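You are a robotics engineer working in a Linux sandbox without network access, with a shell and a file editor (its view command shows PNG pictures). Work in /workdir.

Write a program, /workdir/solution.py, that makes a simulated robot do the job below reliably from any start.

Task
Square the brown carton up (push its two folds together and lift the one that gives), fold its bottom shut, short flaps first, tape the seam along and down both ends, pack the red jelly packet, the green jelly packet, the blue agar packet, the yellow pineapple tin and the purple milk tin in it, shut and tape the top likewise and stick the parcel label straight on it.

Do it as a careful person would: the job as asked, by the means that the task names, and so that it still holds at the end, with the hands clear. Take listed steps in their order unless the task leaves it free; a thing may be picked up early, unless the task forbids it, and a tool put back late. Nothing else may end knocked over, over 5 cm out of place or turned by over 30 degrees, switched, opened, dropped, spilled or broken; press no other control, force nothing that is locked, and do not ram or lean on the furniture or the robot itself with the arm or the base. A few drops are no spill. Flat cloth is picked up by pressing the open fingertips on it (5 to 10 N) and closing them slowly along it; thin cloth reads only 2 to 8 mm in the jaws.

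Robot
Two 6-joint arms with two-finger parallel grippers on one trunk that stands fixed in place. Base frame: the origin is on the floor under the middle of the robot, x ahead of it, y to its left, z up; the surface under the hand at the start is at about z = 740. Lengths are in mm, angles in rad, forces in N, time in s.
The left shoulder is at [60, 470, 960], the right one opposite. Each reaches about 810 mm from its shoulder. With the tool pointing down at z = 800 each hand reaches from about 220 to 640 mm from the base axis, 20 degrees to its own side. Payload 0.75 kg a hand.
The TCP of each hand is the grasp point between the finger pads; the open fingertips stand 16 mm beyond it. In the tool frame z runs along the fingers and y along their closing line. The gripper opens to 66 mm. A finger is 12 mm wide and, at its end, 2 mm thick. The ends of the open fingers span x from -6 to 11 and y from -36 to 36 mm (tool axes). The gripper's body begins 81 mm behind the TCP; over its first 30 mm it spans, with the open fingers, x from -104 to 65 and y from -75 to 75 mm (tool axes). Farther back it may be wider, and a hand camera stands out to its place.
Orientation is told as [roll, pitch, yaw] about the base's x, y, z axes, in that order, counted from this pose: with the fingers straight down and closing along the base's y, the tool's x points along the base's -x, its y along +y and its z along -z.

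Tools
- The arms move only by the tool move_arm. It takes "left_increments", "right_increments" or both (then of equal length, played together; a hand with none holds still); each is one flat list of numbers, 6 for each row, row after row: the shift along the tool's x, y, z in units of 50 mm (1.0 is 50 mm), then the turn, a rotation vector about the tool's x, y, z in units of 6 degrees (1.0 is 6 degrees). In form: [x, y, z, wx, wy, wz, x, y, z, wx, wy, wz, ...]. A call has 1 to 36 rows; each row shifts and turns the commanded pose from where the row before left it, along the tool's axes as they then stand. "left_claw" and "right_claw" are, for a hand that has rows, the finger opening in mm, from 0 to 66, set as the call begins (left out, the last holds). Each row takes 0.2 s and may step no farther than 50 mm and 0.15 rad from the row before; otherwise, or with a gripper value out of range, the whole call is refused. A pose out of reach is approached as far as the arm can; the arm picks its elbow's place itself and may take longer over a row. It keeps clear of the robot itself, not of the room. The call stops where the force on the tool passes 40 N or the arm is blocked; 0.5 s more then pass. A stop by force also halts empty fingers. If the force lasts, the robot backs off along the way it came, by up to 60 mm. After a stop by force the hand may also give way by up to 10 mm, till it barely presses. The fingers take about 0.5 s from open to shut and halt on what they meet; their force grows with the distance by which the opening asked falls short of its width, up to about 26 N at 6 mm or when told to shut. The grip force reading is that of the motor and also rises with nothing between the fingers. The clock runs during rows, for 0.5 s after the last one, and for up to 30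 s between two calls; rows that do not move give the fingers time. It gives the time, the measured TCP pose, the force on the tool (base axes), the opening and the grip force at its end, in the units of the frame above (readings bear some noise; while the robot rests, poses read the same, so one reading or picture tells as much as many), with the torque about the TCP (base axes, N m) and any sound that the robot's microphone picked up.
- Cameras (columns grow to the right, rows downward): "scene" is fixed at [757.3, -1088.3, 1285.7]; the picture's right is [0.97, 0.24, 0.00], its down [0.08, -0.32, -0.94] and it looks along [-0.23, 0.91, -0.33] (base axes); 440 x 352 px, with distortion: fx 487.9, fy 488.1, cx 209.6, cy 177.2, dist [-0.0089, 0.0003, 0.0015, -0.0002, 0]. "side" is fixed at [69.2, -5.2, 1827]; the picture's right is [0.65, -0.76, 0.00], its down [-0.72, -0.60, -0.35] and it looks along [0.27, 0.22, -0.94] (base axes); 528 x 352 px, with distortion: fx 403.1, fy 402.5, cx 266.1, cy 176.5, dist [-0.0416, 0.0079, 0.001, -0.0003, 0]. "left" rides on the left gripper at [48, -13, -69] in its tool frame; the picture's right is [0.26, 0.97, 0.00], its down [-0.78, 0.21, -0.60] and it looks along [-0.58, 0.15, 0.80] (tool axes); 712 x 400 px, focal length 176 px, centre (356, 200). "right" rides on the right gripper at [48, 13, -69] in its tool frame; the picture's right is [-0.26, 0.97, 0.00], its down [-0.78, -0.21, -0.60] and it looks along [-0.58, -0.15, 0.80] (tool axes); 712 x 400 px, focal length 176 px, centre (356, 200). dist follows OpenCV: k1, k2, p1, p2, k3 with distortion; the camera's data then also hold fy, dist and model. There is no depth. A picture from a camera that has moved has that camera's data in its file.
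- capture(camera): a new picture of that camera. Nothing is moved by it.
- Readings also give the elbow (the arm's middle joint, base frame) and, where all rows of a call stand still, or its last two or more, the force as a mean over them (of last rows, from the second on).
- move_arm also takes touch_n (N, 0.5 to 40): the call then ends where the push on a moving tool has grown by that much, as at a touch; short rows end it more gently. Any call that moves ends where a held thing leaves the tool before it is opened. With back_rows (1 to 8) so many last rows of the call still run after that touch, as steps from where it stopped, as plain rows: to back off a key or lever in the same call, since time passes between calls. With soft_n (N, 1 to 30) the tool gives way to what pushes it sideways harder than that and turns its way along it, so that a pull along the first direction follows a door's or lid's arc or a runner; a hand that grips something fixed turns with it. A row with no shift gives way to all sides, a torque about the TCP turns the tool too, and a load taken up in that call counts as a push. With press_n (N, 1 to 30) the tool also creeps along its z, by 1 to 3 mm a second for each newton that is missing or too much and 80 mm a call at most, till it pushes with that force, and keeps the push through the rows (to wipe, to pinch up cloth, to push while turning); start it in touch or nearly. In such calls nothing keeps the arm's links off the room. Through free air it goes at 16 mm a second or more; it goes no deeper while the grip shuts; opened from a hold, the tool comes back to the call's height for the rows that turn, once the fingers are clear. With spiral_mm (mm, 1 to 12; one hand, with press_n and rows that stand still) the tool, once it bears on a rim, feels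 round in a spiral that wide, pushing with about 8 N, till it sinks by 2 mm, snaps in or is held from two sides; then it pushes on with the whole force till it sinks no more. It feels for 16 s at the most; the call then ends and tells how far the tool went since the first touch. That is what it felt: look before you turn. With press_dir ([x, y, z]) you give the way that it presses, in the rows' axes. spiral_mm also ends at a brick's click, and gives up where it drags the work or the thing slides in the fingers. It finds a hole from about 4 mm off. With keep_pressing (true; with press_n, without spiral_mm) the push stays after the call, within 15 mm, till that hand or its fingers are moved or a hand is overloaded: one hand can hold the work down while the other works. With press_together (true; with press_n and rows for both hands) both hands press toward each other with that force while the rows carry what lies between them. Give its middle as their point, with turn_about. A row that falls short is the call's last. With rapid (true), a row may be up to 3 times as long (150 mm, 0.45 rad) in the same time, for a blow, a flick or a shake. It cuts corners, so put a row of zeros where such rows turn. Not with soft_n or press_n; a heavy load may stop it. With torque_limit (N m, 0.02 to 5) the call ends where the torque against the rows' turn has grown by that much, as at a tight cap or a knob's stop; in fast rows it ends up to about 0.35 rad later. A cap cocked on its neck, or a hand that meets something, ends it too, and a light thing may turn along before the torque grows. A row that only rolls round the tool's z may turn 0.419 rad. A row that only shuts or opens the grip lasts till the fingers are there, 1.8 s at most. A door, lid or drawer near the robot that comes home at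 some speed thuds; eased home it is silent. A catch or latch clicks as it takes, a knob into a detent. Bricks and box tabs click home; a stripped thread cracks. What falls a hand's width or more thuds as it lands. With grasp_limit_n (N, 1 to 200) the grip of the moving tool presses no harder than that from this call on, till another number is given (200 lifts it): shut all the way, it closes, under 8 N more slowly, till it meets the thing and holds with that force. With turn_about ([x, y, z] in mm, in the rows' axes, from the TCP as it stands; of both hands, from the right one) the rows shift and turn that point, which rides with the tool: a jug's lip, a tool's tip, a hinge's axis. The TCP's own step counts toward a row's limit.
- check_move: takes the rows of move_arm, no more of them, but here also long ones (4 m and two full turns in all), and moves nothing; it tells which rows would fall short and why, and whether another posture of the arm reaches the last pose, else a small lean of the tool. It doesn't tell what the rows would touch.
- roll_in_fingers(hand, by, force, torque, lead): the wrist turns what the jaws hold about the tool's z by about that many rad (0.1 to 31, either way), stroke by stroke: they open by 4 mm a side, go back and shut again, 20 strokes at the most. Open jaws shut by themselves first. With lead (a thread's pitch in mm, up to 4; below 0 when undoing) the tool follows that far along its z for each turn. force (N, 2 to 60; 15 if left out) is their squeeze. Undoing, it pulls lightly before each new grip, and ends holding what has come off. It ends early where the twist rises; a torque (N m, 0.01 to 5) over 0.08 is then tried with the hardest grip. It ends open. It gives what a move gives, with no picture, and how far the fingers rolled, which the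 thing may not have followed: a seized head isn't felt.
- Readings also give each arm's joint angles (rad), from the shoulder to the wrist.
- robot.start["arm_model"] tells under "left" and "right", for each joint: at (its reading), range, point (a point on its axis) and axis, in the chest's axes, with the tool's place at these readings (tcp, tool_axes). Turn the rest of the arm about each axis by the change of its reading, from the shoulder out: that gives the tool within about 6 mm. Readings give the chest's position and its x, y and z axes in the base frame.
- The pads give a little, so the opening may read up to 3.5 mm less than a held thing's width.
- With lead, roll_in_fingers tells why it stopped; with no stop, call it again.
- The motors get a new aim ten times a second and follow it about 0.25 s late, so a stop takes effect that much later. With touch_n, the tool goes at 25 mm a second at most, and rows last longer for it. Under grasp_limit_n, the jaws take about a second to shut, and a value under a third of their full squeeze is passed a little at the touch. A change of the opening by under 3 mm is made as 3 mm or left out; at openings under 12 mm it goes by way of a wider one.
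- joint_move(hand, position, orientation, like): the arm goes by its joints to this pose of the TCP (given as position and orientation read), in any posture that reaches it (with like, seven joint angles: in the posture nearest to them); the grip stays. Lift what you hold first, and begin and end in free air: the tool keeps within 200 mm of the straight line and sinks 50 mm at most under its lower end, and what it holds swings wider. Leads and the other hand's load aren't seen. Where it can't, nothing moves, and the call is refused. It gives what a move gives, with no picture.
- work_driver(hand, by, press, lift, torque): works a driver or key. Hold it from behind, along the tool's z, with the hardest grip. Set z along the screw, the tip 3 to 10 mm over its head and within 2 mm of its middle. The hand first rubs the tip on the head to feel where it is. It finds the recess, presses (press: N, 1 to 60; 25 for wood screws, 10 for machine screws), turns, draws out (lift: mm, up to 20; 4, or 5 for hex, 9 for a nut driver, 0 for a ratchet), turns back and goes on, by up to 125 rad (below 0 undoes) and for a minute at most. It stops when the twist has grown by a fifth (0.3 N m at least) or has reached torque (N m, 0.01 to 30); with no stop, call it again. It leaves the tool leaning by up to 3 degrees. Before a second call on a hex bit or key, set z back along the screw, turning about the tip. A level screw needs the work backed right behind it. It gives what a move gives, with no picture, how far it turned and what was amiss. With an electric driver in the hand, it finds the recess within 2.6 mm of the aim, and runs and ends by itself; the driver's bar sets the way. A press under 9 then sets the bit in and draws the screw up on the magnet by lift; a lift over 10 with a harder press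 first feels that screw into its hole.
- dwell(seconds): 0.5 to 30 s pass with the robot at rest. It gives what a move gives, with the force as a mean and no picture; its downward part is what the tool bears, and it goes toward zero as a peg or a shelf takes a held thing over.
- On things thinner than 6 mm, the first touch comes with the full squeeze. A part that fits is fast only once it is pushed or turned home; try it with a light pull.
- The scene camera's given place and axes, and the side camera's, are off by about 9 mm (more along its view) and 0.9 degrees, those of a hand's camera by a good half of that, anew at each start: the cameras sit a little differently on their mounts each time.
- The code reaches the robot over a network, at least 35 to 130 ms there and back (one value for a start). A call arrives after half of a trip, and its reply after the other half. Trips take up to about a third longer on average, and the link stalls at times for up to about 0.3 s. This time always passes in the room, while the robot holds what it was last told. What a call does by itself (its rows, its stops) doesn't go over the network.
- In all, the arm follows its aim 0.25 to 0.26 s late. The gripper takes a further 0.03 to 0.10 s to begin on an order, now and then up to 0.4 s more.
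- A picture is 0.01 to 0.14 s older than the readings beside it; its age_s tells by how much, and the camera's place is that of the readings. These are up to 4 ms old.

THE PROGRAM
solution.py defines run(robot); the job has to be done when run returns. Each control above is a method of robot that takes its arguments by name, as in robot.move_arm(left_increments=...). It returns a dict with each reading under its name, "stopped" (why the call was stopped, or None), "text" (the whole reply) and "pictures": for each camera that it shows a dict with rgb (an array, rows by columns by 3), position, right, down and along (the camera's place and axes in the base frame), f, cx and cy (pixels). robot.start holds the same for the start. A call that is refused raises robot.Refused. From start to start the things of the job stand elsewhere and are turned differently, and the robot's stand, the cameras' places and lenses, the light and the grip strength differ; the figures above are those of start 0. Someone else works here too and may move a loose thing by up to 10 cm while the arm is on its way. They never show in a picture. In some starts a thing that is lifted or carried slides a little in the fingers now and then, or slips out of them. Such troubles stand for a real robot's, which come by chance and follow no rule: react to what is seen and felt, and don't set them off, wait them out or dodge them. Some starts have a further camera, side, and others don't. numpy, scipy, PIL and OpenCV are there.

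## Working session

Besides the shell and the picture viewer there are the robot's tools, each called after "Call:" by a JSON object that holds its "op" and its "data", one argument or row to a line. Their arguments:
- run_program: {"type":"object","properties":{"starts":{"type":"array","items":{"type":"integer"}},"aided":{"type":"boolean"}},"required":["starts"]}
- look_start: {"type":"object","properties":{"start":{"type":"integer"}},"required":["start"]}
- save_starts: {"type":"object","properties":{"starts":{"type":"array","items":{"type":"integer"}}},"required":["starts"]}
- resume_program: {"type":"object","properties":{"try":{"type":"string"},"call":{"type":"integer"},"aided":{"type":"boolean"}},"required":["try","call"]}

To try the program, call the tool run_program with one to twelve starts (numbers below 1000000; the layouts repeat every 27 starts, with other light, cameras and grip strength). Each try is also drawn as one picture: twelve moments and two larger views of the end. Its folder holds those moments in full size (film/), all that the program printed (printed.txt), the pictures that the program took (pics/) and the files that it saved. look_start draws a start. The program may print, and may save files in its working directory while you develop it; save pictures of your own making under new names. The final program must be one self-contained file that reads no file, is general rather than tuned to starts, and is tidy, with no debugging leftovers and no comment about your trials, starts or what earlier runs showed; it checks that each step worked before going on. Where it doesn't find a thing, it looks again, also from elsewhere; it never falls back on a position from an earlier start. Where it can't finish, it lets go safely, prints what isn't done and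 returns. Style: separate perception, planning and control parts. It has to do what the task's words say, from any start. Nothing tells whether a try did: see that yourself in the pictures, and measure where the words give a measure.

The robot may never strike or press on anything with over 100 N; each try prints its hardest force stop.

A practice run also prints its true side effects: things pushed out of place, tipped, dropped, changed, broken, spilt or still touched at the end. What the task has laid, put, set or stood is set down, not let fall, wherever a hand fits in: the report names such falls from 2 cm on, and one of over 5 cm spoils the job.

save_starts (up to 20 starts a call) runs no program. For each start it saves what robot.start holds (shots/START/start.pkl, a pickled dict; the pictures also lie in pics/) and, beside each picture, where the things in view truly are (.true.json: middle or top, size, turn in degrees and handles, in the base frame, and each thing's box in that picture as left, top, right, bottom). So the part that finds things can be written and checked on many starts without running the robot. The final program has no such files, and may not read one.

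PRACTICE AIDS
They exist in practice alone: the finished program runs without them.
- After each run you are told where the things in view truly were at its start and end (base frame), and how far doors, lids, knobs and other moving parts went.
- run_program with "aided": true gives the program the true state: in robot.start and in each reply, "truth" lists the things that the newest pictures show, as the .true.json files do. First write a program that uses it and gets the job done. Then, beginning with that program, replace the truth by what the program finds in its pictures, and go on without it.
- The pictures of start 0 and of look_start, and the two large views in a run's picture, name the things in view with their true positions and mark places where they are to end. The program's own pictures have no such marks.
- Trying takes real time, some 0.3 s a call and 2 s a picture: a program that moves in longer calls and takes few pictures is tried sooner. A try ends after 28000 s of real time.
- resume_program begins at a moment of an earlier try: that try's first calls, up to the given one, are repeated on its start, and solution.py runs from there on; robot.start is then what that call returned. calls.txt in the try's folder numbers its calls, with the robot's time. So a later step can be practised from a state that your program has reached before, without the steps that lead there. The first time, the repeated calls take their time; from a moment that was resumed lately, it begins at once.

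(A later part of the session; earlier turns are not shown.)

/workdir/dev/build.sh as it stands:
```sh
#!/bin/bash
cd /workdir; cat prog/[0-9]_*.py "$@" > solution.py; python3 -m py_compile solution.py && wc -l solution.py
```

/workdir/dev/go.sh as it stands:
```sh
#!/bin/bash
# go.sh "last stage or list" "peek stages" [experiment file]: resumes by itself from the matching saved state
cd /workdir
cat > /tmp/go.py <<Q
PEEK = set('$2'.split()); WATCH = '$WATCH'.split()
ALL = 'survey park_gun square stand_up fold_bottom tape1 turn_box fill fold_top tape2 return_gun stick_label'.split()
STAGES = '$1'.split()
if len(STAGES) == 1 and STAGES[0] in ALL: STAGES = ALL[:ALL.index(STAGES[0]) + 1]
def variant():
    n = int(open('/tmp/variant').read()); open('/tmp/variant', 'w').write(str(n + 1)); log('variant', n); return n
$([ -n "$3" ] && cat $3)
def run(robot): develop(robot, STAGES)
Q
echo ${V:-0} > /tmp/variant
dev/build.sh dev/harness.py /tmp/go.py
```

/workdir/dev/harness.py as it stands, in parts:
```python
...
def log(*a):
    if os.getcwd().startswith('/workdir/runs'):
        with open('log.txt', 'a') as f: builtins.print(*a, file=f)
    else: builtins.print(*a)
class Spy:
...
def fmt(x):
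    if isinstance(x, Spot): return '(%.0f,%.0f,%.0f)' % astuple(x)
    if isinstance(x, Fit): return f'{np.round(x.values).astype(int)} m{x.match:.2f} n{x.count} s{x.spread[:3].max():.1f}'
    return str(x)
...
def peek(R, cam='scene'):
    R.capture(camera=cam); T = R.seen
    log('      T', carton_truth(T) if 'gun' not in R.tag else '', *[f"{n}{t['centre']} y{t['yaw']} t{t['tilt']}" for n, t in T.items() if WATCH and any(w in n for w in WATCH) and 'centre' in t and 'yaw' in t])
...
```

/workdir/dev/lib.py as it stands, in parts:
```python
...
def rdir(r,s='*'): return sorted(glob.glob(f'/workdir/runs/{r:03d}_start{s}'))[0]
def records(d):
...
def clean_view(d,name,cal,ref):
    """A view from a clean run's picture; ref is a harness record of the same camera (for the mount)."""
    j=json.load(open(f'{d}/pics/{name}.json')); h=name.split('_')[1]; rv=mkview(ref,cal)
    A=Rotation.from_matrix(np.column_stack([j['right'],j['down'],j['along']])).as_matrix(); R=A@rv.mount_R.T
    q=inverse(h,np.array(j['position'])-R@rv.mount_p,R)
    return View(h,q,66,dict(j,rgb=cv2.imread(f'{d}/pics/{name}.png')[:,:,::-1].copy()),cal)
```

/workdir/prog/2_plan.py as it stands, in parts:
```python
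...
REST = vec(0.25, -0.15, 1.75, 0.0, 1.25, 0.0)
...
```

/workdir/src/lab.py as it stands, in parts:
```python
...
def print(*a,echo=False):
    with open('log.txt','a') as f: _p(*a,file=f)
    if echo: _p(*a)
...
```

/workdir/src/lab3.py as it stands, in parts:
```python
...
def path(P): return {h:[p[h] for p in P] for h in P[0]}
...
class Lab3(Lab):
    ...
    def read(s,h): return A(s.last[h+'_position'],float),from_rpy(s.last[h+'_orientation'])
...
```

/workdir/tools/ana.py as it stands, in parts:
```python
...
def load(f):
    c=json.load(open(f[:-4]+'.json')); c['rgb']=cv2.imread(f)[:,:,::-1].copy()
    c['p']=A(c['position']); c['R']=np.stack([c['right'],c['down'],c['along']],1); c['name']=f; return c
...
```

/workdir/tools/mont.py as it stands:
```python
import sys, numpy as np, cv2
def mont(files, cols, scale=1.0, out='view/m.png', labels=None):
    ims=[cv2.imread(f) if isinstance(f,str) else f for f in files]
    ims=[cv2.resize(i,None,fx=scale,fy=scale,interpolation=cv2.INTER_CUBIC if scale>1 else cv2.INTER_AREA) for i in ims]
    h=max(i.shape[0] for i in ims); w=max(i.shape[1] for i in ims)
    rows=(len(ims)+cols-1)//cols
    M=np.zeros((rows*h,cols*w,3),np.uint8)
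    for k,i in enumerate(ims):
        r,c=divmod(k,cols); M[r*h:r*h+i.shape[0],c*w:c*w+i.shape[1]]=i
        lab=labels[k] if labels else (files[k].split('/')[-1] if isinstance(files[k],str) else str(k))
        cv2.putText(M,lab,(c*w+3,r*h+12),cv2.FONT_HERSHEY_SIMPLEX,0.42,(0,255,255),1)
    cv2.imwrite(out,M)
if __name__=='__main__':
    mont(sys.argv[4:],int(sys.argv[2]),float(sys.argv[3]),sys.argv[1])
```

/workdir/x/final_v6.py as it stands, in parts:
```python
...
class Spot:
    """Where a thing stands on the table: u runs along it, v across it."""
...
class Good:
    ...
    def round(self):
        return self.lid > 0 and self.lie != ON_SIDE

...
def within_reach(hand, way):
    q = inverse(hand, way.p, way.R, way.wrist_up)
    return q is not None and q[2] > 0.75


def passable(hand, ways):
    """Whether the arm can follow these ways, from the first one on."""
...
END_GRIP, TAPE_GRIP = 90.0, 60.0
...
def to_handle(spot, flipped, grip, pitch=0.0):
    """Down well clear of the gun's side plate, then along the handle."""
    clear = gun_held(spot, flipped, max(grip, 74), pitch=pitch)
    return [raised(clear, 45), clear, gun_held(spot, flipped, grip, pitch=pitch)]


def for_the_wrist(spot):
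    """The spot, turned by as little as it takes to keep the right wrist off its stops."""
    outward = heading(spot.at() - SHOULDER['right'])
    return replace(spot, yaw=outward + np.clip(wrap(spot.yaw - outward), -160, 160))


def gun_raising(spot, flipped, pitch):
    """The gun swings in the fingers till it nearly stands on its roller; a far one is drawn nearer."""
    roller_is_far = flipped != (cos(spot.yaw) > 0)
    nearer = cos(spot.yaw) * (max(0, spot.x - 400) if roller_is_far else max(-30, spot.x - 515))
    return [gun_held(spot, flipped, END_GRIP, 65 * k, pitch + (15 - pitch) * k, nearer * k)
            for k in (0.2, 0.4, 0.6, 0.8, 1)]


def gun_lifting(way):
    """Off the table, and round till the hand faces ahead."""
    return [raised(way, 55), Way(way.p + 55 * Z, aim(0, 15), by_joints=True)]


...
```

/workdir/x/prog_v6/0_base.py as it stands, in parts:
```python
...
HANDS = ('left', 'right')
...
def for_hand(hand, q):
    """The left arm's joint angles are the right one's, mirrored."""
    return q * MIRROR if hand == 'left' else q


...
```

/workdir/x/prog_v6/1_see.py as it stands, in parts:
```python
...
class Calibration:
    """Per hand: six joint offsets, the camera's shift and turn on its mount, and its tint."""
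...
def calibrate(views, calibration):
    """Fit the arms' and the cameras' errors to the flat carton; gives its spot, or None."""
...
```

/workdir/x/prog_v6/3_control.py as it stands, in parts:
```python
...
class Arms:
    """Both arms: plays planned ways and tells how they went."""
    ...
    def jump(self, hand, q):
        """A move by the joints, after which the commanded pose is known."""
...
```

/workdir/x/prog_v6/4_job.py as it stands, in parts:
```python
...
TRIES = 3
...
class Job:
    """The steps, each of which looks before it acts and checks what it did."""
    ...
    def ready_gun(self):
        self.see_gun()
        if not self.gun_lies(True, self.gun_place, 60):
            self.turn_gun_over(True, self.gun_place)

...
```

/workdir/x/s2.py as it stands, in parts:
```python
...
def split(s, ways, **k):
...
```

```bash
cd /workdir && cat > /tmp/t1.py <<'E'
import sys; sys.path.insert(0,'/workdir')
import importlib.util
spec=importlib.util.spec_from_file_location('s','/workdir/x/final_v6.py'); s=importlib.util.module_from_spec(spec); sys.modules['s']=s; spec.loader.exec_module(s)
from s import *
for fl in (False,True):
  for yaw in (-41,139):
    spot=for_the_wrist(Spot(308,-490,yaw))
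    print(fl,yaw,spot)
    for pitch in (0,-12,12,-24,24):
        r=gun_raising(spot,fl,pitch); st=(to_handle(spot,fl,END_GRIP,pitch),r,gun_lifting(r[-1]))
        ws=sum(st,[])
        print('  ',pitch,passable('right',ws),[int(within_reach('right',w)) for w in ws],np.round(ws[2].p))
E
python3 /tmp/t1.py
```

```text
False -41 Spot(x=308, y=-490, yaw=np.float64(-41.000000000000014))
   0 True [1, 1, 1, 1, 1, 1, 1, 1, 1, 1] [ 240. -431.  773.]
   -12 True [1, 1, 1, 1, 1, 1, 1, 1, 1, 1] [ 241. -432.  773.]
   12 True [1, 1, 1, 1, 1, 1, 1, 1, 1, 1] [ 239. -430.  773.]
   -24 True [1, 1, 1, 1, 1, 1, 1, 1, 1, 1] [ 243. -433.  772.]
   24 True [1, 1, 1, 1, 1, 1, 1, 1, 1, 1] [ 237. -429.  772.]
False 139 Spot(x=308, y=-490, yaw=np.float64(139.00000000000003))
   0 True [1, 1, 1, 1, 1, 1, 1, 1, 1, 1] [ 376. -549.  773.]
   -12 True [1, 1, 1, 1, 1, 1, 1, 1, 1, 1] [ 375. -548.  773.]
   12 True [1, 1, 1, 1, 1, 1, 1, 1, 1, 1] [ 377. -550.  773.]
   -24 True [1, 1, 1, 1, 1, 1, 1, 1, 1, 1] [ 373. -547.  772.]
   24 True [1, 1, 1, 1, 1, 1, 1, 1, 1, 1] [ 379. -551.  772.]
True -41 Spot(x=308, y=-490, yaw=np.float64(-41.000000000000014))
   0 True [1, 1, 1, 1, 1, 1, 1, 1, 1, 1] [ 376. -549.  773.]
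   -12 True [1, 1, 1, 1, 1, 1, 1, 1, 1, 1] [ 375. -548.  773.]
   12 True [1, 1, 1, 1, 1, 1, 1, 1, 1, 1] [ 377. -550.  773.]
   -24 True [1, 1, 1, 1, 1, 1, 1, 1, 1, 1] [ 373. -547.  772.]
   24 True [1, 1, 1, 1, 1, 1, 1, 1, 1, 1] [ 379. -551.  772.]
True 139 Spot(x=308, y=-490, yaw=np.float64(139.00000000000003))
   0 True [1, 1, 1, 1, 1, 1, 1, 1, 1, 1] [ 240. -431.  773.]
   -12 True [1, 1, 1, 1, 1, 1, 1, 1, 1, 1] [ 241. -432.  773.]
   12 True [1, 1, 1, 1, 1, 1, 1, 1, 1, 1] [ 239. -430.  773.]
   -24 True [1, 1, 1, 1, 1, 1, 1, 1, 1, 1] [ 243. -433.  772.]
   24 True [1, 1, 1, 1, 1, 1, 1, 1, 1, 1] [ 237. -429.  772.]
```

```bash
cd /workdir && ls dev x | tr '\n' ' '; cat dev/harness.py | head -120; cat runs/170_start1057/pics/*_right.json | head -30; sed -n '/^class Calibration/,/^def /p' prog/1_see.py
```

```text
dev: build.sh calls.sh dry.py dryjob.py ed.py ends.py go.sh harness.py laystat.py lg.sh lib.py roller.py sq.py survey.py tapestat.py tapestat2.py x.sh  x: bridge.py cal154_1049.pkl chk.py drop.py dryfall.py e.py e_short.py fallen.py final_v1.py final_v2.py final_v4.py final_v5.py final_v6.py foldfail.py foldfail2.py foldmid.py mem.py pitch.py probe.py prog_v1b prog_v2 prog_v3 prog_v4 prog_v5 prog_v6 s1.py s2.py seam.py seam2.py seam3.py seam4.py seam5.py t1.py t2.py t3.py t4.py t5.py tapev.py tip.py tumble.py tumble2.py 
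# ---------------------------------------------------------------- development harness
import os, pickle, glob, time, builtins
np.set_printoptions(precision=1, suppress=True, linewidth=220)
def log(*a):
    if os.getcwd().startswith('/workdir/runs'):
        with open('log.txt', 'a') as f: builtins.print(*a, file=f)
    else: builtins.print(*a)
class Spy:
    def __init__(s, robot, n=0):
        s.r = robot; s.start = robot.start; s.n = n; s.Refused = robot.Refused; s.last = robot.start
        s.truth = {t['name']: t for t in robot.start.get('truth', [])}; s.seen = dict(s.truth); s.tag = ''; s.pic = 0
    def __getattr__(s, name):
        def call(**k):
            r = getattr(s.r, name)(**k); s.n += 1
            if name == 'capture':
                s.seen = {t['name']: t for t in r.get('truth', [])}; s.truth.update(s.seen)
                c = k['camera']; p = r['pictures'][c]
                with open('views.pkl', 'ab') as f:
                    pickle.dump(dict(n=s.n, cam=c, tag=s.tag, seen=s.seen, reply={a: b for a, b in s.last.items() if a not in ('pictures', 'truth', 'text', 'arm_model')}, pic={a: b for a, b in p.items() if a != 'rgb'}), f)
            else: s.last = r
            return r
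        return call
_move = Arms.move
def _logged(s, ways, *a, **k):
    err = None
    try: _move(s, ways, *a, **k)
    except Stopped as e: err = e
    r = s.reply; out = []
    for h in ways:
        P = s.pose(h); w = ways[h][-1] if isinstance(ways[h], list) else ways[h]
        out.append(f"{h[0]} {np.round(P.p).astype(int)} e{np.round(P.p - w.p).astype(int)} F{np.round(r[h + '_force']).astype(int)} g{r[h + '_finger_gap']:.0f}/{r[h + '_finger_force']:.0f}")
    log(f"#{s.robot.n} {s.robot.tag}", ' | '.join(out).replace('[ ', '[').replace('  ', ' ').replace('  ', ' '), r.get('heard') or '', 'STOP ' + str(err)[:110] if err else '')
    if err: raise err
Arms.move = _logged
def fmt(x):
    if isinstance(x, Spot): return '(%.0f,%.0f,%.0f)' % astuple(x)
    if isinstance(x, Fit): return f'{np.round(x.values).astype(int)} m{x.match:.2f} n{x.count} s{x.spread[:3].max():.1f}'
    return str(x)
_bf = best_fit
def best_fit(views, build, guesses, spread, kind, *a, **k):
    f = _bf(views, build, guesses, spread, kind, *a, **k); log('   fit', kind, fmt(f)); return f
WATCH = None
def carton_truth(T):
    t = T.get('brown carton') or dict(centre='', yaw=0, tilt='')
    g = lambda n: '%.0f' % T[n]['now'] if n in T else '?'
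    return f"{t['centre']} y{t['yaw']:.0f} t{t['tilt']} sh {g('brown carton right wall')} " + ' '.join(e[0] + ':' + ','.join(g(f'brown carton {w} {e} flap') for w in ('front', 'right', 'back', 'left')) for e in ('bottom', 'top'))
def peek(R, cam='scene'):
    R.capture(camera=cam); T = R.seen
    log('      T', carton_truth(T) if 'gun' not in R.tag else '', *[f"{n}{t['centre']} y{t['yaw']} t{t['tilt']}" for n, t in T.items() if WATCH and any(w in n for w in WATCH) and 'centre' in t and 'yaw' in t])
PEEK = set()
_mv = Arms.move
def _peeking(s, *a, **k):
    try: _mv(s, *a, **k)
    finally:
        if s.robot.tag in PEEK: peek(s.robot)
Arms.move = _peeking
_lg = Job.let_go
def _let_go(s):
    import sys; log('   LETGO', repr(sys.exc_info()[1])[:100]); _lg(s)
Job.let_go = _let_go
def _watch(name):
    f = globals()[name]
    def g(*a, **k):
        r = f(*a, **k)
        if not r if name != 'shows_tape' else r: log('   CHECK', name, r)
        return r
    globals()[name] = g
for _n in 'shows_in_box seam_is_taped ends_are_taped shows_tape fit_to_tape'.split(): _watch(_n)
def has_slid(before, after):
    v = cv2.matchTemplate(after.rgb[72:193, 252:458], before.rgb[90:175, 270:440], cv2.TM_CCOEFF_NORMED).max(); log('   SLID', round(v, 2)); return v < 0.6
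def fingerprint(r): return np.r_[r['time'], r['left_position'], r['right_position']]
def develop(robot, stages, resume=None):
    R = Spy(robot); job = Job(R)
    if robot.start['time'] > 0:
        best = None
        for f in sorted(glob.glob('/workdir/runs/*/after_*.pkl'))[-400:]:
            st = pickle.load(open(f, 'rb'))
            if 'print' in st: d = np.abs(st['print'] - fingerprint(robot.start)).sum()
            else:
                try: d = 0.3 + abs(float(open(os.path.dirname(f) + '/calls.txt').readlines()[st['n'] - 1].split()[1]) - robot.start['time'])
                except Exception: continue
            if best is None or d < best[0]: best = (d, f, st)
        d, f, state = best; done = f.split('after_')[1][:-4]; log('RESUMED', f[14:], round(d, 2))
        if d > 2: print('NO MATCH', d); return
        if done in stages: stages = stages[stages.index(done) + 1:]
        R.n = state['n']; job.calibration.__dict__.update(state['cal'])
        for k, v in state['job'].items(): setattr(job, k, thaw(v))
        for h in HANDS:
            a = job.arms.arm[h]; a.command, q, push, a.drag, load = state['arm'][h]; a.goal = Row(q, push); a.load = Load(*load)
    for name in stages:
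        R.tag = name
        try: getattr(job, name.rstrip('12'))()
        except Trouble as e:
            log('TROUBLE', name, repr(e)); print('TROUBLE', name, repr(e)); peek(R); return job
        log('DONE', name, R.n, carton_truth(R.truth)); print(name, R.n, end='; ')
        pickle.dump(dict(n=R.n, print=fingerprint(R.last), cal=job.calibration.__dict__, job={k: freeze(v) for k, v in job.__dict__.items() if k not in ('arms', 'calibration', 'views', 'set_down')},
                         arm={h: (a.command, a.goal.q, a.goal.push, a.drag, astuple(a.load)) for h, a in job.arms.arm.items()}), open(f'after_{name}.pkl', 'wb'))
    return job
def freeze(v):
    if isinstance(v, Box): return ('Box', (freeze(v.spot), v.middle))
    if isinstance(v, (Spot, Good, Hold)): return (type(v).__name__, astuple(v))
    if isinstance(v, dict): return ('dict', [(freeze(a), freeze(b)) for a, b in v.items()])
    return ('raw', v)
def thaw(v):
    if v[0] == 'Box': return Box(thaw(v[1][0]), v[1][1])
    return v[1] if v[0] == 'raw' else {thaw(a): thaw(b) for a, b in v[1]} if v[0] == 'dict' else globals()[v[0]](*v[1])
{"position": [296.1, -65.8, 1092.4], "right": [0.2494, 0.9683, -0.0153], "down": [0.783, -0.1923, 0.5914], "along": [0.5698, -0.1594, -0.8062], "f": 175.8, "cx": 356.0, "cy": 200.0, "age_s": 0.04}{"position": [394.3, -348.4, 1049.3], "right": [0.0503, 0.9952, 0.0841], "down": [0.6467, -0.0965, 0.7566], "along": [0.7611, 0.0163, -0.6484], "f": 175.8, "cx": 356.0, "cy": 200.0, "age_s": 0.049}{"position": [396.1, -249.0, 999.2], "right": [-0.577, 0.8139, 0.0678], "down": [0.2802, 0.1193, 0.9526], "along": [0.7672, 0.5686, -0.2969], "f": 175.8, "cx": 356.0, "cy": 200.0, "age_s": 0.024}{"position": [310.0, -149.5, 1074.5], "right": [0.2878, 0.4946, 0.8201], "down": [0.4151, -0.8361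, 0.3585], "along": [0.863, 0.2373, -0.446], "f": 175.8, "cx": 356.0, "cy": 200.0, "age_s": 0.032}{"position": [269.8, -140.9, 1063.3], "right": [0.3556, 0.9331, 0.054], "down": [0.6377, -0.2845, 0.7158], "along": [0.6832, -0.2201, -0.6963], "f": 175.8, "cx": 356.0, "cy": 200.0, "age_s": 0.052}{"position": [578.3, -330.1, 1058.7], "right": [0.6628, -0.1631, -0.7307], "down": [-0.4023, -0.9007, -0.164], "along": [-0.6314, 0.4028, -0.6626], "f": 175.8, "cx": 356.0, "cy": 200.0, "age_s": 0.02}{"position": [459.6, -428.0, 1021.1], "right": [0.3951, 0.5966, 0.6985], "down": [0.8377, -0.546, -0.0076], "along": [0.3769, 0.5882, -0.7156], "f": 175.8, "cx": 356.0, "cy": 200.0, "age_s": 0.031}{"position": [469.6, -463.5, 940.2], "right": [-0.7974, 0.0797, 0.5981], "down": [0.5832, -0.1525, 0.7978], "along": [0.1549, 0.9851, 0.0752], "f": 175.8, "cx": 356.0, "cy": 200.0, "age_s": 0.043}{"position": [508.5, -384.1, 963.4], "right": [-0.5146, -0.8528, -0.0893], "down": [-0.246, 0.047, 0.9681], "along": [-0.8214, 0.5202, -0.234], "f": 175.8, "cx": 356.0, "cy": 200.0, "age_s": 0.031}{"position": [372.6, -423.9, 939.9], "right": [-0.5533, 0.833, 0.0075], "down": [-0.0922, -0.0702, 0.9933], "along": [0.8279, 0.5488, 0.1156], "f": 175.8, "cx": 356.0, "cy": 200.0, "age_s": 0.033}{"position": [473.0, -144.2, 1069.0], "right": [-0.0704, -0.9854, -0.1549], "down": [-0.9321, 0.0096, 0.3621], "along": [-0.3554, 0.1698, -0.9191], "f": 175.8, "cx": 356.0, "cy": 200.0, "age_s": 0.046}{"position": [425.6, -333.0, 1050.6], "right": [-0.2849, 0.9585, 0.0129], "down": [0.6515, 0.1837, 0.7361], "along": [0.7031, 0.218, -0.6768], "f": 175.8, "cx": 356.0, "cy": 200.0, "age_s": 0.05}{"position": [334.6, -385.2, 926.7], "right": [0.1893, 0.9819, 0.0077], "down": [0.7785, -0.155, 0.6082], "along": [0.5983,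 -0.1091, -0.7938], "f": 175.8, "cx": 356.0, "cy": 200.0, "age_s": 0.05}{"position": [534.2, -620.7, 928.4], "right": [0.2839, 0.9588, 0.0032], "down": [0.761, -0.2273, 0.6076], "along": [0.5833, -0.1701, -0.7942], "f": 175.8, "cx": 356.0, "cy": 200.0, "age_s": 0.02}{"position": [419.0, -279.3, 936.3], "right": [-0.8382, 0.5248, 0.1479], "down": [0.3166, 0.2476, 0.9157], "along": [0.4439, 0.8144, -0.3737], "f": 175.8, "cx": 356.0, "cy": 200.0, "age_s": 0.035}{"position": [354.6, -330.0, 939.4], "right": [-0.8338, 0.5325, 0.1461], "down": [0.3189, 0.2482, 0.9147], "along": [0.4509, 0.8092, -0.3768], "f": 175.8, "cx": 356.0, "cy": 200.0, "age_s": 0.046}{"position": [392.7, -290.8, 1050.6], "right": [-0.8306, 0.5353, 0.1539], "down": [0.3242, 0.2401, 0.915], "along": [0.4529, 0.8098, -0.373], "f": 175.8, "cx": 356.0, "cy": 200.0, "age_s": 0.05}{"position": [330.1, -182.2, 1135.9], "right": [-0.8362, 0.5271, 0.1518], "down": [0.318, 0.2405, 0.9171], "along": [0.4467, 0.8151, -0.3687], "f": 175.8, "cx": 356.0, "cy": 200.0, "age_s": 0.023}{"position": [327.8, -182.5, 1136.1], "right": [-0.8343, 0.5299, 0.1521], "down": [0.3204, 0.2414, 0.916], "along": [0.4487, 0.813, -0.3711], "f": 175.8, "cx": 356.0, "cy": 200.0, "age_s": 0.038}{"position": [329.0, -183.6, 1105.5], "right": [-0.8326, 0.5332, 0.1502], "down": [0.3193, 0.2402, 0.9167], "along": [0.4526, 0.8112, -0.3702], "f": 175.8, "cx": 356.0, "cy": 200.0, "age_s": 0.028}{"position": [517.9, -626.2, 929.8], "right": [0.2839, 0.9588, -0.004], "down": [0.7619, -0.2231, 0.608], "along": [0.5821, -0.1757, -0.7939], "f": 175.8, "cx": 356.0, "cy": 200.0, "age_s": 0.036}{"position": [332.1, -179.9, 1063.1], "right": [-0.8356, 0.5274, 0.1533], "down": [0.32, 0.2407, 0.9163], "along": [0.4464, 0.8147, -0.37], "f": 175.8, "cx": 356.0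, "cy": 200.0, "age_s": 0.041}{"position": [444.8, -249.7, 1051.4], "right": [-0.9311, 0.3345, 0.1452], "down": [0.255, 0.3127, 0.915], "along": [0.2607, 0.889, -0.3764], "f": 175.8, "cx": 356.0, "cy": 200.0, "age_s": 0.021}{"position": [330.0, -185.5, 1063.9], "right": [-0.8361, 0.5272, 0.152], "down": [0.3164, 0.2371, 0.9185], "along": [0.4483, 0.816, -0.365], "f": 175.8, "cx": 356.0, "cy": 200.0, "age_s": 0.038}{"position": [331.0, -183.6, 1064.6], "right": [-0.8344, 0.5301, 0.151], "down": [0.3185, 0.2402, 0.917], "along": [0.4498, 0.8131, -0.3693], "f": 175.8, "cx": 356.0, "cy": 200.0, "age_s": 0.035}{"position": [328.4, -183.1, 1043.3], "right": [-0.8364, 0.5278, 0.1476], "down": [0.3135, 0.2398, 0.9189], "along": [0.4496, 0.8148, -0.366], "f": 175.8, "cx": 356.0, "cy": 200.0, "age_s": 0.031}{"position": [355.6, -306.6, 1100.0], "right": [-0.9284, 0.3201, 0.1887], "down": [0.2447, 0.1443, 0.9588], "along": [0.2796, 0.9363, -0.2124], "f": 175.8, "cx": 356.0, "cy": 200.0, "age_s": 0.032}{"position": [353.7, -307.4, 1100.9], "right": [-0.929, 0.3179, 0.1898], "down": [0.2449, 0.1435, 0.9589], "along": [0.2776, 0.9372, -0.2111], "f": 175.8, "cx": 356.0, "cy": 200.0, "age_s": 0.049}{"position": [355.6, -307.0, 1102.2], "right": [-0.9296, 0.3176, 0.187], "down": [0.2413, 0.1413, 0.9601], "along": [0.2785, 0.9376, -0.208], "f": 175.8, "cx": 356.0, "cy": 200.0, "age_s": 0.023}{"position": [352.8, -301.2, 1100.9], "right": [-0.929, 0.3163, 0.192], "down": [0.2466, 0.1426, 0.9586], "along": [0.2758, 0.9379, -0.2105], "f": 175.8, "cx": 356.0, "cy": 200.0, "age_s": 0.024}{"position": [326.9, -473.2, 929.9], "right": [0.5995, 0.8003, -0.0004], "down": [0.634, -0.4745, 0.6106], "along": [0.4885, -0.3663, -0.7919], "f": 175.8, "cx": 356.0, "cy": 200.0, "age_s": 0.046}{"position":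 [318.3, -167.9, 1041.9], "right": [-0.8319, 0.5352, 0.1469], "down": [0.3173, 0.2417, 0.9169], "along": [0.4552, 0.8094, -0.3708], "f": 175.8, "cx": 356.0, "cy": 200.0, "age_s": 0.051}{"position": [316.0, -168.6, 1041.8], "right": [-0.8305, 0.5371, 0.1474], "down": [0.3179, 0.2396, 0.9174], "along": [0.4574, 0.8087, -0.3698], "f": 175.8, "cx": 356.0, "cy": 200.0, "age_s": 0.049}{"position": [298.7, -47.9, 875.4], "right": [-0.3998, 0.9074, 0.1294], "down": [0.4789, 0.0864, 0.8736], "along": [0.7815, 0.4113, -0.4692], "f": 175.8, "cx": 356.0, "cy": 200.0, "age_s": 0.023}{"position": [298.5, -48.0, 874.9], "right": [-0.3995, 0.9076, 0.129], "down": [0.4796, 0.0869, 0.8732], "along": [0.7813, 0.4107, -0.4701], "f": 175.8, "cx": 356.0, "cy": 200.0, "age_s": 0.019}{"position": [317.9, -170.4, 1032.1], "right": [-0.8335, 0.5333, 0.1448], "down": [0.316, 0.245, 0.9165], "along": [0.4532, 0.8097, -0.3727], "f": 175.8, "cx": 356.0, "cy": 200.0, "age_s": 0.021}{"position": [534.1, -626.2, 931.8], "right": [0.2945, 0.9557, -0.0046], "down": [0.7582, -0.2307, 0.6098], "along": [0.5817, -0.183, -0.7925], "f": 175.8, "cx": 356.0, "cy": 200.0, "age_s": 0.023}{"position": [251.0, -306.7, 1133.6], "right": [-0.3516, 0.9355, -0.0335], "down": [0.8026, 0.3198, 0.5036], "along": [0.4818, 0.1501, -0.8633], "f": 175.8, "cx": 356.0, "cy": 200.0, "age_s": 0.051}{"position": [326.2, -246.2, 1106.4], "right": [-0.3528, 0.9347, 0.0425], "down": [0.6724, 0.2217, 0.7062], "along": [0.6506, 0.2777, -0.7068], "f": 175.8, "cx": 356.0, "cy": 200.0, "age_s": 0.028}{"position": [400.2, -188.8, 1077.8], "right": [-0.3712, 0.9209, 0.1188], "down": [0.5014, 0.0911, 0.8604], "along": [0.7816, 0.3789, -0.4955], "f": 175.8, "cx": 356.0, "cy": 200.0, "age_s": 0.037}{"position": [496.0, -389.1, 1079.6], "right":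 [0.1157, 0.9856, 0.123], "down": [0.4757, -0.1637, 0.8642], "along": [0.8719, -0.0416, -0.4878], "f": 175.8, "cx": 356.0, "cy": 200.0, "age_s": 0.05}{"position": [402.5, -402.1, 1104.5], "right": [0.1401, 0.9891, 0.0445], "down": [0.6948, -0.1302, 0.7072], "along": [0.7054, -0.0682, -0.7055], "f": 175.8, "cx": 356.0, "cy": 200.0, "age_s": 0.026}{"position": [307.5, -417.4, 1131.3], "right": [0.14, 0.9896, -0.0338], "down": [0.8569, -0.104, 0.5048], "along": [0.496, -0.0997, -0.8626], "f": 175.8, "cx": 356.0, "cy": 200.0, "age_s": 0.026}{"position": [249.7, -305.7, 1134.3], "right": [-0.3541, 0.9345, -0.0357], "down": [0.7997, 0.3224, 0.5065], "along": [0.4849, 0.1508, -0.8615], "f": 175.8, "cx": 356.0, "cy": 200.0, "age_s": 0.044}{"position": [324.6, -247.2, 1106.5], "right": [-0.3562, 0.9332, 0.0472], "down": [0.6687, 0.2194, 0.7105], "along": [0.6526, 0.2847, -0.7021], "f": 175.8, "cx": 356.0, "cy": 200.0, "age_s": 0.04}{"position": [402.4, -188.4, 1078.8], "right": [-0.378, 0.918, 0.1204], "down": [0.501, 0.0935, 0.8604], "along": [0.7785, 0.3855, -0.4953], "f": 175.8, "cx": 356.0, "cy": 200.0, "age_s": 0.03}{"position": [498.5, -390.4, 1078.8], "right": [0.1171, 0.9854, 0.1234], "down": [0.4709, -0.1646, 0.8668], "along": [0.8744, -0.0434, -0.4833], "f": 175.8, "cx": 356.0, "cy": 200.0, "age_s": 0.052}{"position": [403.1, -403.8, 1104.4], "right": [0.1429, 0.9887, 0.0446], "down": [0.6911, -0.1319, 0.7106], "along": [0.7085, -0.0706, -0.7022], "f": 175.8, "cx": 356.0, "cy": 200.0, "age_s": 0.028}{"position": [307.8, -417.5, 1132.8], "right": [0.1459, 0.9888, -0.0339], "down": [0.8552, -0.1088, 0.5066], "along": [0.4972, -0.1029, -0.8615], "f": 175.8, "cx": 356.0, "cy": 200.0, "age_s": 0.038}{"position": [250.8, -306.0, 1132.9], "right": [-0.3507, 0.9359, -0.0343], "down":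 [0.8003, 0.3185, 0.508], "along": [0.4863, 0.1507, -0.8606], "f": 175.8, "cx": 356.0, "cy": 200.0, "age_s": 0.027}{"position": [326.1, -246.7, 1104.4], "right": [-0.3505, 0.9354, 0.0452], "down": [0.671, 0.2171, 0.7089], "along": [0.6533, 0.2788, -0.7039], "f": 175.8, "cx": 356.0, "cy": 200.0, "age_s": 0.023}{"position": [400.4, -189.5, 1077.2], "right": [-0.3779, 0.918, 0.1206], "down": [0.4986, 0.092, 0.862], "along": [0.7801, 0.3859, -0.4924], "f": 175.8, "cx": 356.0, "cy": 200.0, "age_s": 0.023}{"position": [499.3, -385.9, 1079.7], "right": [0.1146, 0.9858, 0.1224], "down": [0.4717, -0.1624, 0.8667], "along": [0.8744, -0.0416, -0.4835], "f": 175.8, "cx": 356.0, "cy": 200.0, "age_s": 0.035}{"position": [402.7, -401.7, 1107.0], "right": [0.1364, 0.9897, 0.0426], "down": [0.695, -0.1263, 0.7079], "along": [0.706, -0.0669, -0.705], "f": 175.8, "cx": 356.0, "cy": 200.0, "age_s": 0.045}{"position": [305.5, -416.6, 1132.0], "right": [0.1415, 0.9893, -0.0363], "down": [0.8587, -0.1044, 0.5016], "along": [0.4925, -0.1022, -0.8644], "f": 175.8, "cx": 356.0, "cy": 200.0, "age_s": 0.034}{"position": [250.5, -305.7, 1132.6], "right": [-0.3516, 0.9356, -0.0334], "down": [0.8013, 0.3191, 0.5061], "along": [0.4842, 0.1511, -0.8618], "f": 175.8, "cx": 356.0, "cy": 200.0, "age_s": 0.046}{"position": [328.0, -246.9, 1105.1], "right": [-0.3516, 0.9352, 0.0418], "down": [0.673, 0.2215, 0.7056], "along": [0.6507, 0.2762, -0.7073], "f": 175.8, "cx": 356.0, "cy": 200.0, "age_s": 0.036}{"position": [401.3, -189.6, 1079.1], "right": [-0.3694, 0.9212, 0.1223], "down": [0.5046, 0.0883, 0.8588], "along": [0.7803, 0.379, -0.4975], "f": 175.8, "cx": 356.0, "cy": 200.0, "age_s": 0.022}{"position": [496.2, -389.6, 1079.8], "right": [0.1161, 0.986, 0.1197], "down": [0.4802, -0.1612, 0.8622], "along":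 [0.8695, -0.0426, -0.4923], "f": 175.8, "cx": 356.0, "cy": 200.0, "age_s": 0.035}{"position": [400.8, -403.0, 1107.2], "right": [0.1406, 0.9891, 0.044], "down": [0.695, -0.1302, 0.7071], "along": [0.7052, -0.0688, -0.7057], "f": 175.8, "cx": 356.0, "cy": 200.0, "age_s": 0.034}{"position": [306.9, -417.3, 1132.1], "right": [0.1428, 0.9891, -0.0345], "down": [0.8566, -0.1061, 0.5049], "along": [0.4958, -0.1017, -0.8625], "f": 175.8, "cx": 356.0, "cy": 200.0, "age_s": 0.02}{"position": [249.7, -305.8, 1133.1], "right": [-0.3522, 0.9352, -0.0369], "down": [0.8033, 0.3224, 0.5009], "along": [0.4803, 0.1468, -0.8648], "f": 175.8, "cx": 356.0, "cy": 200.0, "age_s": 0.034}{"position": [327.6, -245.7, 1105.4], "right": [-0.3514, 0.9352, 0.0424], "down": [0.6716, 0.2203, 0.7074], "along": [0.6522, 0.2771, -0.7056], "f": 175.8, "cx": 356.0, "cy": 200.0, "age_s": 0.044}{"position": [401.1, -187.6, 1079.1], "right": [-0.3705, 0.9207, 0.1222], "down": [0.4996, 0.0866, 0.8619], "along": [0.783, 0.3803, -0.4921], "f": 175.8, "cx": 356.0, "cy": 200.0, "age_s": 0.033}{"position": [498.0, -387.3, 1080.3], "right": [0.1178, 0.9852, 0.1244], "down": [0.4742, -0.1659, 0.8646], "along": [0.8725, -0.0429, -0.4867], "f": 175.8, "cx": 356.0, "cy": 200.0, "age_s": 0.045}{"position": [403.6, -403.4, 1108.7], "right": [0.1403, 0.989, 0.0455], "down": [0.6952, -0.1312, 0.7067], "along": [0.705, -0.0675, -0.7061], "f": 175.8, "cx": 356.0, "cy": 200.0, "age_s": 0.032}{"position": [309.1, -418.0, 1135.2], "right": [0.1421, 0.9892, -0.0345], "down": [0.857, -0.1055, 0.5043], "along": [0.4953, -0.1012, -0.8628], "f": 175.8, "cx": 356.0, "cy": 200.0, "age_s": 0.031}{"position": [250.1, -306.4, 1134.2], "right": [-0.3517, 0.9354, -0.0355], "down": [0.8027, 0.3208, 0.5028], "along": [0.4817, 0.1483, -0.8636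], "f": 175.8, "cx": 356.0, "cy": 200.0, "age_s": 0.023}{"position": [326.9, -246.4, 1106.3], "right": [-0.3551, 0.9338, 0.0437], "down": [0.6687, 0.2211, 0.71], "along": [0.6533, 0.2813, -0.7029], "f": 175.8, "cx": 356.0, "cy": 200.0, "age_s": 0.023}{"position": [402.5, -187.2, 1077.5], "right": [-0.3752, 0.9189, 0.1219], "down": [0.5036, 0.0917, 0.8591], "along": [0.7783, 0.3837, -0.4972], "f": 175.8, "cx": 356.0, "cy": 200.0, "age_s": 0.043}{"position": [496.8, -386.5, 1075.5], "right": [0.1167, 0.9859, 0.1194], "down": [0.4802, -0.1612, 0.8622], "along": [0.8694, -0.0433, -0.4923], "f": 175.8, "cx": 356.0, "cy": 200.0, "age_s": 0.045}{"position": [402.7, -400.6, 1105.5], "right": [0.1401, 0.989, 0.0466], "down": [0.6936, -0.1316, 0.7081], "along": [0.7065, -0.067, -0.7045], "f": 175.8, "cx": 356.0, "cy": 200.0, "age_s": 0.044}{"position": [308.5, -416.0, 1133.5], "right": [0.1406, 0.9894, -0.0367], "down": [0.8591, -0.1036, 0.5013], "along": [0.4922, -0.102, -0.8645], "f": 175.8, "cx": 356.0, "cy": 200.0, "age_s": 0.021}{"position": [248.7, -304.1, 1134.3], "right": [-0.3532, 0.9349, -0.0354], "down": [0.8001, 0.3215, 0.5064], "along": [0.4848, 0.1505, -0.8616], "f": 175.8, "cx": 356.0, "cy": 200.0, "age_s": 0.03}{"position": [325.8, -244.4, 1106.8], "right": [-0.3562, 0.9334, 0.0427], "down": [0.6711, 0.2238, 0.7068], "along": [0.6502, 0.2804, -0.7062], "f": 175.8, "cx": 356.0, "cy": 200.0, "age_s": 0.049}{"position": [402.5, -186.6, 1077.0], "right": [-0.3725, 0.92, 0.122], "down": [0.5014, 0.0889, 0.8607], "along": [0.7809, 0.3818, -0.4944], "f": 175.8, "cx": 356.0, "cy": 200.0, "age_s": 0.039}{"position": [497.9, -386.5, 1076.4], "right": [0.1174, 0.9857, 0.1207], "down": [0.4765, -0.1625, 0.8641], "along": [0.8713, -0.0439, -0.4887], "f": 175.8, "cx": 356.0, "cy":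 200.0, "age_s": 0.041}{"position": [402.4, -401.7, 1104.7], "right": [0.1399, 0.9892, 0.0443], "down": [0.6966, -0.1301, 0.7055], "along": [0.7036, -0.0679, -0.7073], "f": 175.8, "cx": 356.0, "cy": 200.0, "age_s": 0.04}{"position": [309.7, -418.6, 1131.7], "right": [0.138, 0.9898, -0.0357], "down": [0.8583, -0.1015, 0.5029], "along": [0.4941, -0.1001, -0.8636], "f": 175.8, "cx": 356.0, "cy": 200.0, "age_s": 0.027}class Calibration:
    """Per hand: six joint offsets, the camera's shift and turn on its mount, and its tint."""

    def __init__(self):
        self.values = {hand: np.zeros(12) for hand in HANDS}
        self.tint = {hand: np.zeros(2) for hand in HANDS}
        self.light = dict.fromkeys(HANDS, 180.0)

    def joints(self, hand):
        return self.values[hand][:6]


class View:
    """One picture of a hand camera, with the joint readings that go with it."""

    def __init__(self, hand, q, gap, picture, calibration):
        self.hand, self.q, self.calibration = hand, q, calibration
        self.rgb = np.asarray(picture['rgb'], np.uint8)
        self.f, self.centre = picture['f'], vec(picture['cx'], picture['cy']) - 0.5
        read = forward(hand, q)
        axes = np.column_stack([picture['right'], picture['down'], picture['along']])
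        self.mount_p = read.R.T @ (vec(*picture['position']) - read.p)
        self.mount_R = read.R.T @ Rotation.from_matrix(axes).as_matrix()
        self.free = np.ones(self.rgb.shape[:2], np.uint8)
        for outline in FINGERS_OPEN if gap > 63 else FINGERS_ANY:
            cv2.fillPoly(self.free, [np.array(outline, np.int32)], 0)
        if hand == 'right':
            self.free = self.free[:, ::-1].copy()
        self.maps = {}
        self.place()

    def place(self):
        values = self.calibration.values[self.hand]
        self.tool = forward(self.hand, self.q + values[:6])
        self.p = self.tool.p + self.tool.R @ (self.mount_p + values[6:9])
        self.R = self.tool.R @ turn(values[9:]) @ self.mount_R

    def twist_by_calibration(self):
        return np.hstack([self.tool.jacobian(self.p), np.kron(np.eye(2), self.tool.R)])

    def project(self, points):
        """Pixels of points; what lies behind the camera lands far outside the picture."""
        seen = (points - self.p) @ self.R
        depth = seen[..., 2:]
        return np.where(depth > 10, self.centre + self.f * seen[..., :2] / np.maximum(depth, 10), -1e4)

    def rays(self, pixels):
        return np.c_[(pixels - self.centre) / self.f, np.ones(len(pixels))] @ self.R.T

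    def shows(self, pixels):
        height, width = self.free.shape
        column, row = np.rint(np.clip(pixels, -1, 9999)).astype(int).T
        inside = (column > 0) & (row > 0) & (column < width - 1) & (row < height - 1)
        return (inside & (self.free[row * inside, column * inside] > 0)).T

    def tones(self):
        """For each pixel: log(red / green), log(green / blue) and the brightness."""
        red, green, blue = cv2.split(cv2.GaussianBlur(self.rgb.astype(np.float32), (0, 0), 0.8) + 3)
        return np.log(red / green), np.log(green / blue), np.maximum(np.maximum(red, green), blue)

    def colour(self, kind):
        """For each pixel, from 0 to 1, how much it looks like this kind of surface."""
        if kind not in self.maps:
            a, b, bright = self.tones()
            tint, light = self.calibration.tint[self.hand].astype(np.float32), self.calibration.light[self.hand]
            value = COLOURS[kind](a - tint[0], b - tint[1], bright / light).astype(np.float32)
            if kind in PRINTED:
                value = cv2.morphologyEx(value, cv2.MORPH_CLOSE, np.ones((5, 5), np.uint8))
            self.maps = dict([*self.maps.items(), (kind, value)][-MAPS_KEPT:])
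        return self.maps[kind]

    def sample(self, image, pixels):
        return map_coordinates(image, [pixels[..., 1], pixels[..., 0]], np.float32, order=1, mode='nearest')

    def colour_at(self, kind, points):
        """The colour's values at points, and which of them are in view."""
        pixels = self.project(points)
        return self.sample(self.colour(kind), pixels), self.shows(pixels)


# ---- Colours: a = log(red / green) and b = log(green / blue), both less the table's ----

def ramp(value, zero, one):
```

```bash
cd /workdir && grep -l "cal154" x/*.py dev/*.py /tmp/*.py 2>/dev/null; sed -n 1,40p x/seam5.py | cut -c1-200
```

```text
/tmp/recal.py
_dt = Job.draw_tape
def draw_tape(s, *args):
    number = PASSES.index(args)
    m = Arms.move; n = [0]
    def mv(a, ways, *x, **k):
        m(a, ways, *x, **k)
        if 'right' in ways:
            n[0] += 1
            if n[0] not in (1, 2, 3, 4, 6, 7, 8): return
            a.robot.capture(camera='right'); g = a.robot.seen.get('red tape gun'); b = a.robot.truth.get('brown carton inside')
            pass
            P = a.pose('right'); G = P.R @ s.hold.R; L = about(Z, -s.box.spot.yaw)
            row = dict(n=n[0], number=number, true=s.box.spot.local(vec(*g['centre'])), yaw=g['yaw'], tilt=g['tilt'], believed=s.box.spot.local(P.p + P.R @ vec(s.hold.x, 0, s.hold.z)),
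                       btilt=np.arccos(G[2, 2]) / DEG, hold=astuple(s.hold), lag=L @ a.lag('right'), F=L @ vec(*a.reply['right_force']), gap=a.gap('right'), grip=a.grip('right'), box=b, spot=astuple(s
                       dq=a.arm['right'].true_joints(a.reply) - a.arm['right'].goal.q)
            with open('swing.pkl', 'ab') as f: pickle.dump(row, f)
    Arms.move = mv
    try: _dt(s, *args)
    finally: Arms.move = m
Job.draw_tape = draw_tape
_n = variant()
_rep = Job.repeat
Job.repeat = lambda s, failure, act, done, tries=TRIES: _rep(s, failure, act, done, 1 if 'tape does' in failure else tries)
_os = on_seam
on_seam = lambda grip, harder: _os(grip, harder + [0, 0, -2, -2][_n % 4])
def seam_is_taped(views, spot, top):
    def patch(u, vs): return [spot.at(u + du, v, top) for du in range(-4, 5, 2) for v in vs]
    for side in (-1, 1):
        log('   SEAM', _n, ''.join('#' if stands_out(views, patch(u, (side * 6, side * 10)), patch(u, (side * 46, side * 54)), Z) else '.' for u in range(-90, 91, 10)))
    return True
```

```bash
cd /workdir && cat /tmp/recal.py | cut -c1-220
```

```text
exec(open('/workdir/dev/lib.py').read())
h=rdir(157); recs=records(h); c157=calof(h)
d='/workdir/runs/154_start1049'
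names=sorted(f.split('/')[-1][:-4] for f in glob.glob(d+'/pics/*.png') if not '/000_' in f)[:22]
ref={c:[r for r in recs if r['cam']==c][0] for c in HANDS}
cal=Calibration()
views=[clean_view(d,n,cal,ref[n.split('_')[1]]) for n in names]
print(calibrate(views,cal))
for k in cal.__dict__: print(k); print(cal.__dict__[k]); print(c157.__dict__[k])
pickle.dump(cal.__dict__,open('/workdir/x/cal154_1049.pkl','wb'))
```

```bash
cd /workdir && cat > dev/recal.py <<'E'
# recal.py RUNDIR : calibration of a clean run from its saved survey pictures -> x/cal.pkl
import sys
exec(open('/workdir/dev/lib.py').read())
recs=records(rdir(157))
d=sys.argv[1]
names=sorted(f.split('/')[-1][:-4] for f in glob.glob(d+'/pics/*.png') if not '/000_' in f)[:22]
ref={c:[r for r in recs if r['cam']==c][0] for c in HANDS}
cal=Calibration()
views=[clean_view(d,n,cal,ref[n.split('_')[1]]) for n in names]
print(calibrate(views,cal))
pickle.dump(cal.__dict__,open('/workdir/x/cal.pkl','wb'))
E
python3 dev/recal.py runs/170_start1057 && cat > x/rescue.py <<'E'
def develop(robot, stages):
    R = Spy(robot); job = Job(R); R.tag = 'gun'
    job.calibration.__dict__.update(pickle.load(open('/workdir/x/cal.pkl', 'rb')))
    for h in HANDS: job.arms.jump(h, for_hand(h, REST))
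    job.gun = job.gun_place = Spot(485, -636, 0); job.gun_astray = True; job.flipped = True
    rep = Job.repeat
    Job.repeat = lambda s, f, a, d, t=TRIES: rep(s, f, a, d, min(t, 3))
    call = Arms.call
    def c(s, control, **k):
        try: call(s, control, **k)
        except Stopped: log(s.reply['text'][:900]); raise
    Arms.call = c
    sg = Job.see_gun
    def see(s): sg(s); log('GUN', fmt(s.gun), s.flipped); peek(R, 'right')
    Job.see_gun = see
    peek(R)
    try: job.ready_gun()
    except Trouble as e: log('TROUBLE', e)
    peek(R)
E
WATCH="gun" dev/go.sh survey "" x/rescue.py
```

```text
Spot(x=np.float64(482.4846820012804), y=np.float64(-21.142405974712858), yaw=np.float64(-80.87749774356098))
2729 solution.py
```

Call:
{"op": "resume_program", "data": {
  "try": "170_start1057",
  "call": 289,
  "aided": true
}}

```text
start 1057: the program ran to its end; ended at 816 s after 75 calls; force stops 0; side effects: none; picture: runs/171_start1057/film.png
truly, at the start (base frame, mm): brown carton middle [482.0, -19.0, 742.0], turned -80.0 degrees; red jelly packet middle [306.0, 181.0, 755.0], turned -79.0 degrees; brown carton inside top [443.0, -26.0, 818.0], turned -80.0 degrees; green jelly packet middle [397.0, 225.0, 755.0], turned -103.0 degrees; blue agar packet middle [428.0, 332.0, 752.0], turned -68.0 degrees; yellow pineapple tin middle [312.0, 337.0, 758.0], turned -90.0 degrees; purple milk tin middle [370.0, -501.0, 757.0], turned -76.0 degrees; parcel label middle [577.0, 295.0, 815.0], turned -110.0 degrees; brown carton front bottom flap middle [399.0, -33.0, 742.0], turned to 0.0 degrees (shut 90.0, open 0.0); brown carton left bottom flap middle [398.0, -3.0, 748.0], turned to 0.0 degrees (shut 90.0, open 0.0); brown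 carton back bottom flap middle [424.0, -181.0, 751.0], turned to 0.0 degrees (shut 90.0, open 0.0); brown carton left wall middle [477.0, 11.0, 748.0], turned to 2.0 degrees (shut 90.0, open 0.0); brown carton back wall middle [507.0, -167.0, 751.0], turned to 178.0 degrees (shut 90.0, open 0.0); brown carton left top flap middle [556.0, 24.0, 748.0], turned to 0.0 degrees (shut 90.0, open 0.0); brown carton front top flap middle [564.0, -5.0, 742.0], turned to 0.0 degrees (shut 90.0, open 0.0); brown carton back top flap middle [590.0, -153.0, 751.0], turned to 0.0 degrees (shut 90.0, open 0.0)
truly, at the end (base frame, mm): brown carton middle [451.0, 66.0, 787.0], turned -51.0 degrees; red jelly packet middle [461.0, -7.0, 762.0], turned -51.0 degrees; brown carton inside top [392.0, 17.0, 748.0], turned -51.0 degrees; green jelly packet middle [405.0, -56.0, 762.0], turned -53.0 degrees; blue agar packet middle [330.0, 44.0, 759.0], turned -51.0 degrees; yellow pineapple tin middle [382.0, 89.0, 765.0], turned -62.0 degrees; purple milk tin middle [403.0, 33.0, 762.0], turned -65.0 degrees; parcel label middle [577.0, 295.0, 815.0], turned -110.0 degrees; red tape gun middle [308.0, -490.0, 769.0], turned -41.0 degrees; label feeder middle [602.0, 286.0, 777.0], turned -110.0 degrees; brown carton front top flap middle [427.0, 46.0, 856.0], turned to 52.9 degrees (shut 90.0, open 0.0); brown carton left top flap middle [351.0, 69.0, 830.0], turned to 88.8 degrees (shut 90.0, open 0.0); brown carton left wall middle [326.0, 98.0, 787.0], turned to 87.4 degrees (shut 90.0, open 0.0)
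truly, parts that move: brown carton front bottom flap turns from 90 (shut) to 0 (open) degrees: 0 at the start, -0.8 to 90.6 on the way, 90.1 at the end; brown carton left bottom flap turns from 90 (shut) to 0 (open) degrees: 0 at the start, -0.7 to 172 on the way, 89.8 at the end; brown carton back bottom flap turns from 90 (shut) to 0 (open) degrees: 0 at the start, -1.5 to 90.6 on the way, 90.1 at the end; brown carton left wall turns from 90 (shut) to 0 (open) degrees: 2 at the start, 2 to 135 on the way, 87.4 at the end; brown carton back wall turns from 90 (shut) to 0 (open) degrees: 178 at the start, 45 to 178 on the way, 92.6 at the end; brown carton left top flap turns from 90 (shut) to 0 (open) degrees: 0 at the start, -74.7 to 117.4 on the way, 88.8 at the end; brown carton front top flap turns from 90 (shut) to 0 (open) degrees: 0 at the start, -77.3 to 90.5 on the way, 52.9 at the end; brown carton back top flap turns from 90 (shut) to 0 (open) degrees: 0 at the start, -80.4 to 90.3 on the way, 51.8 at the end
```

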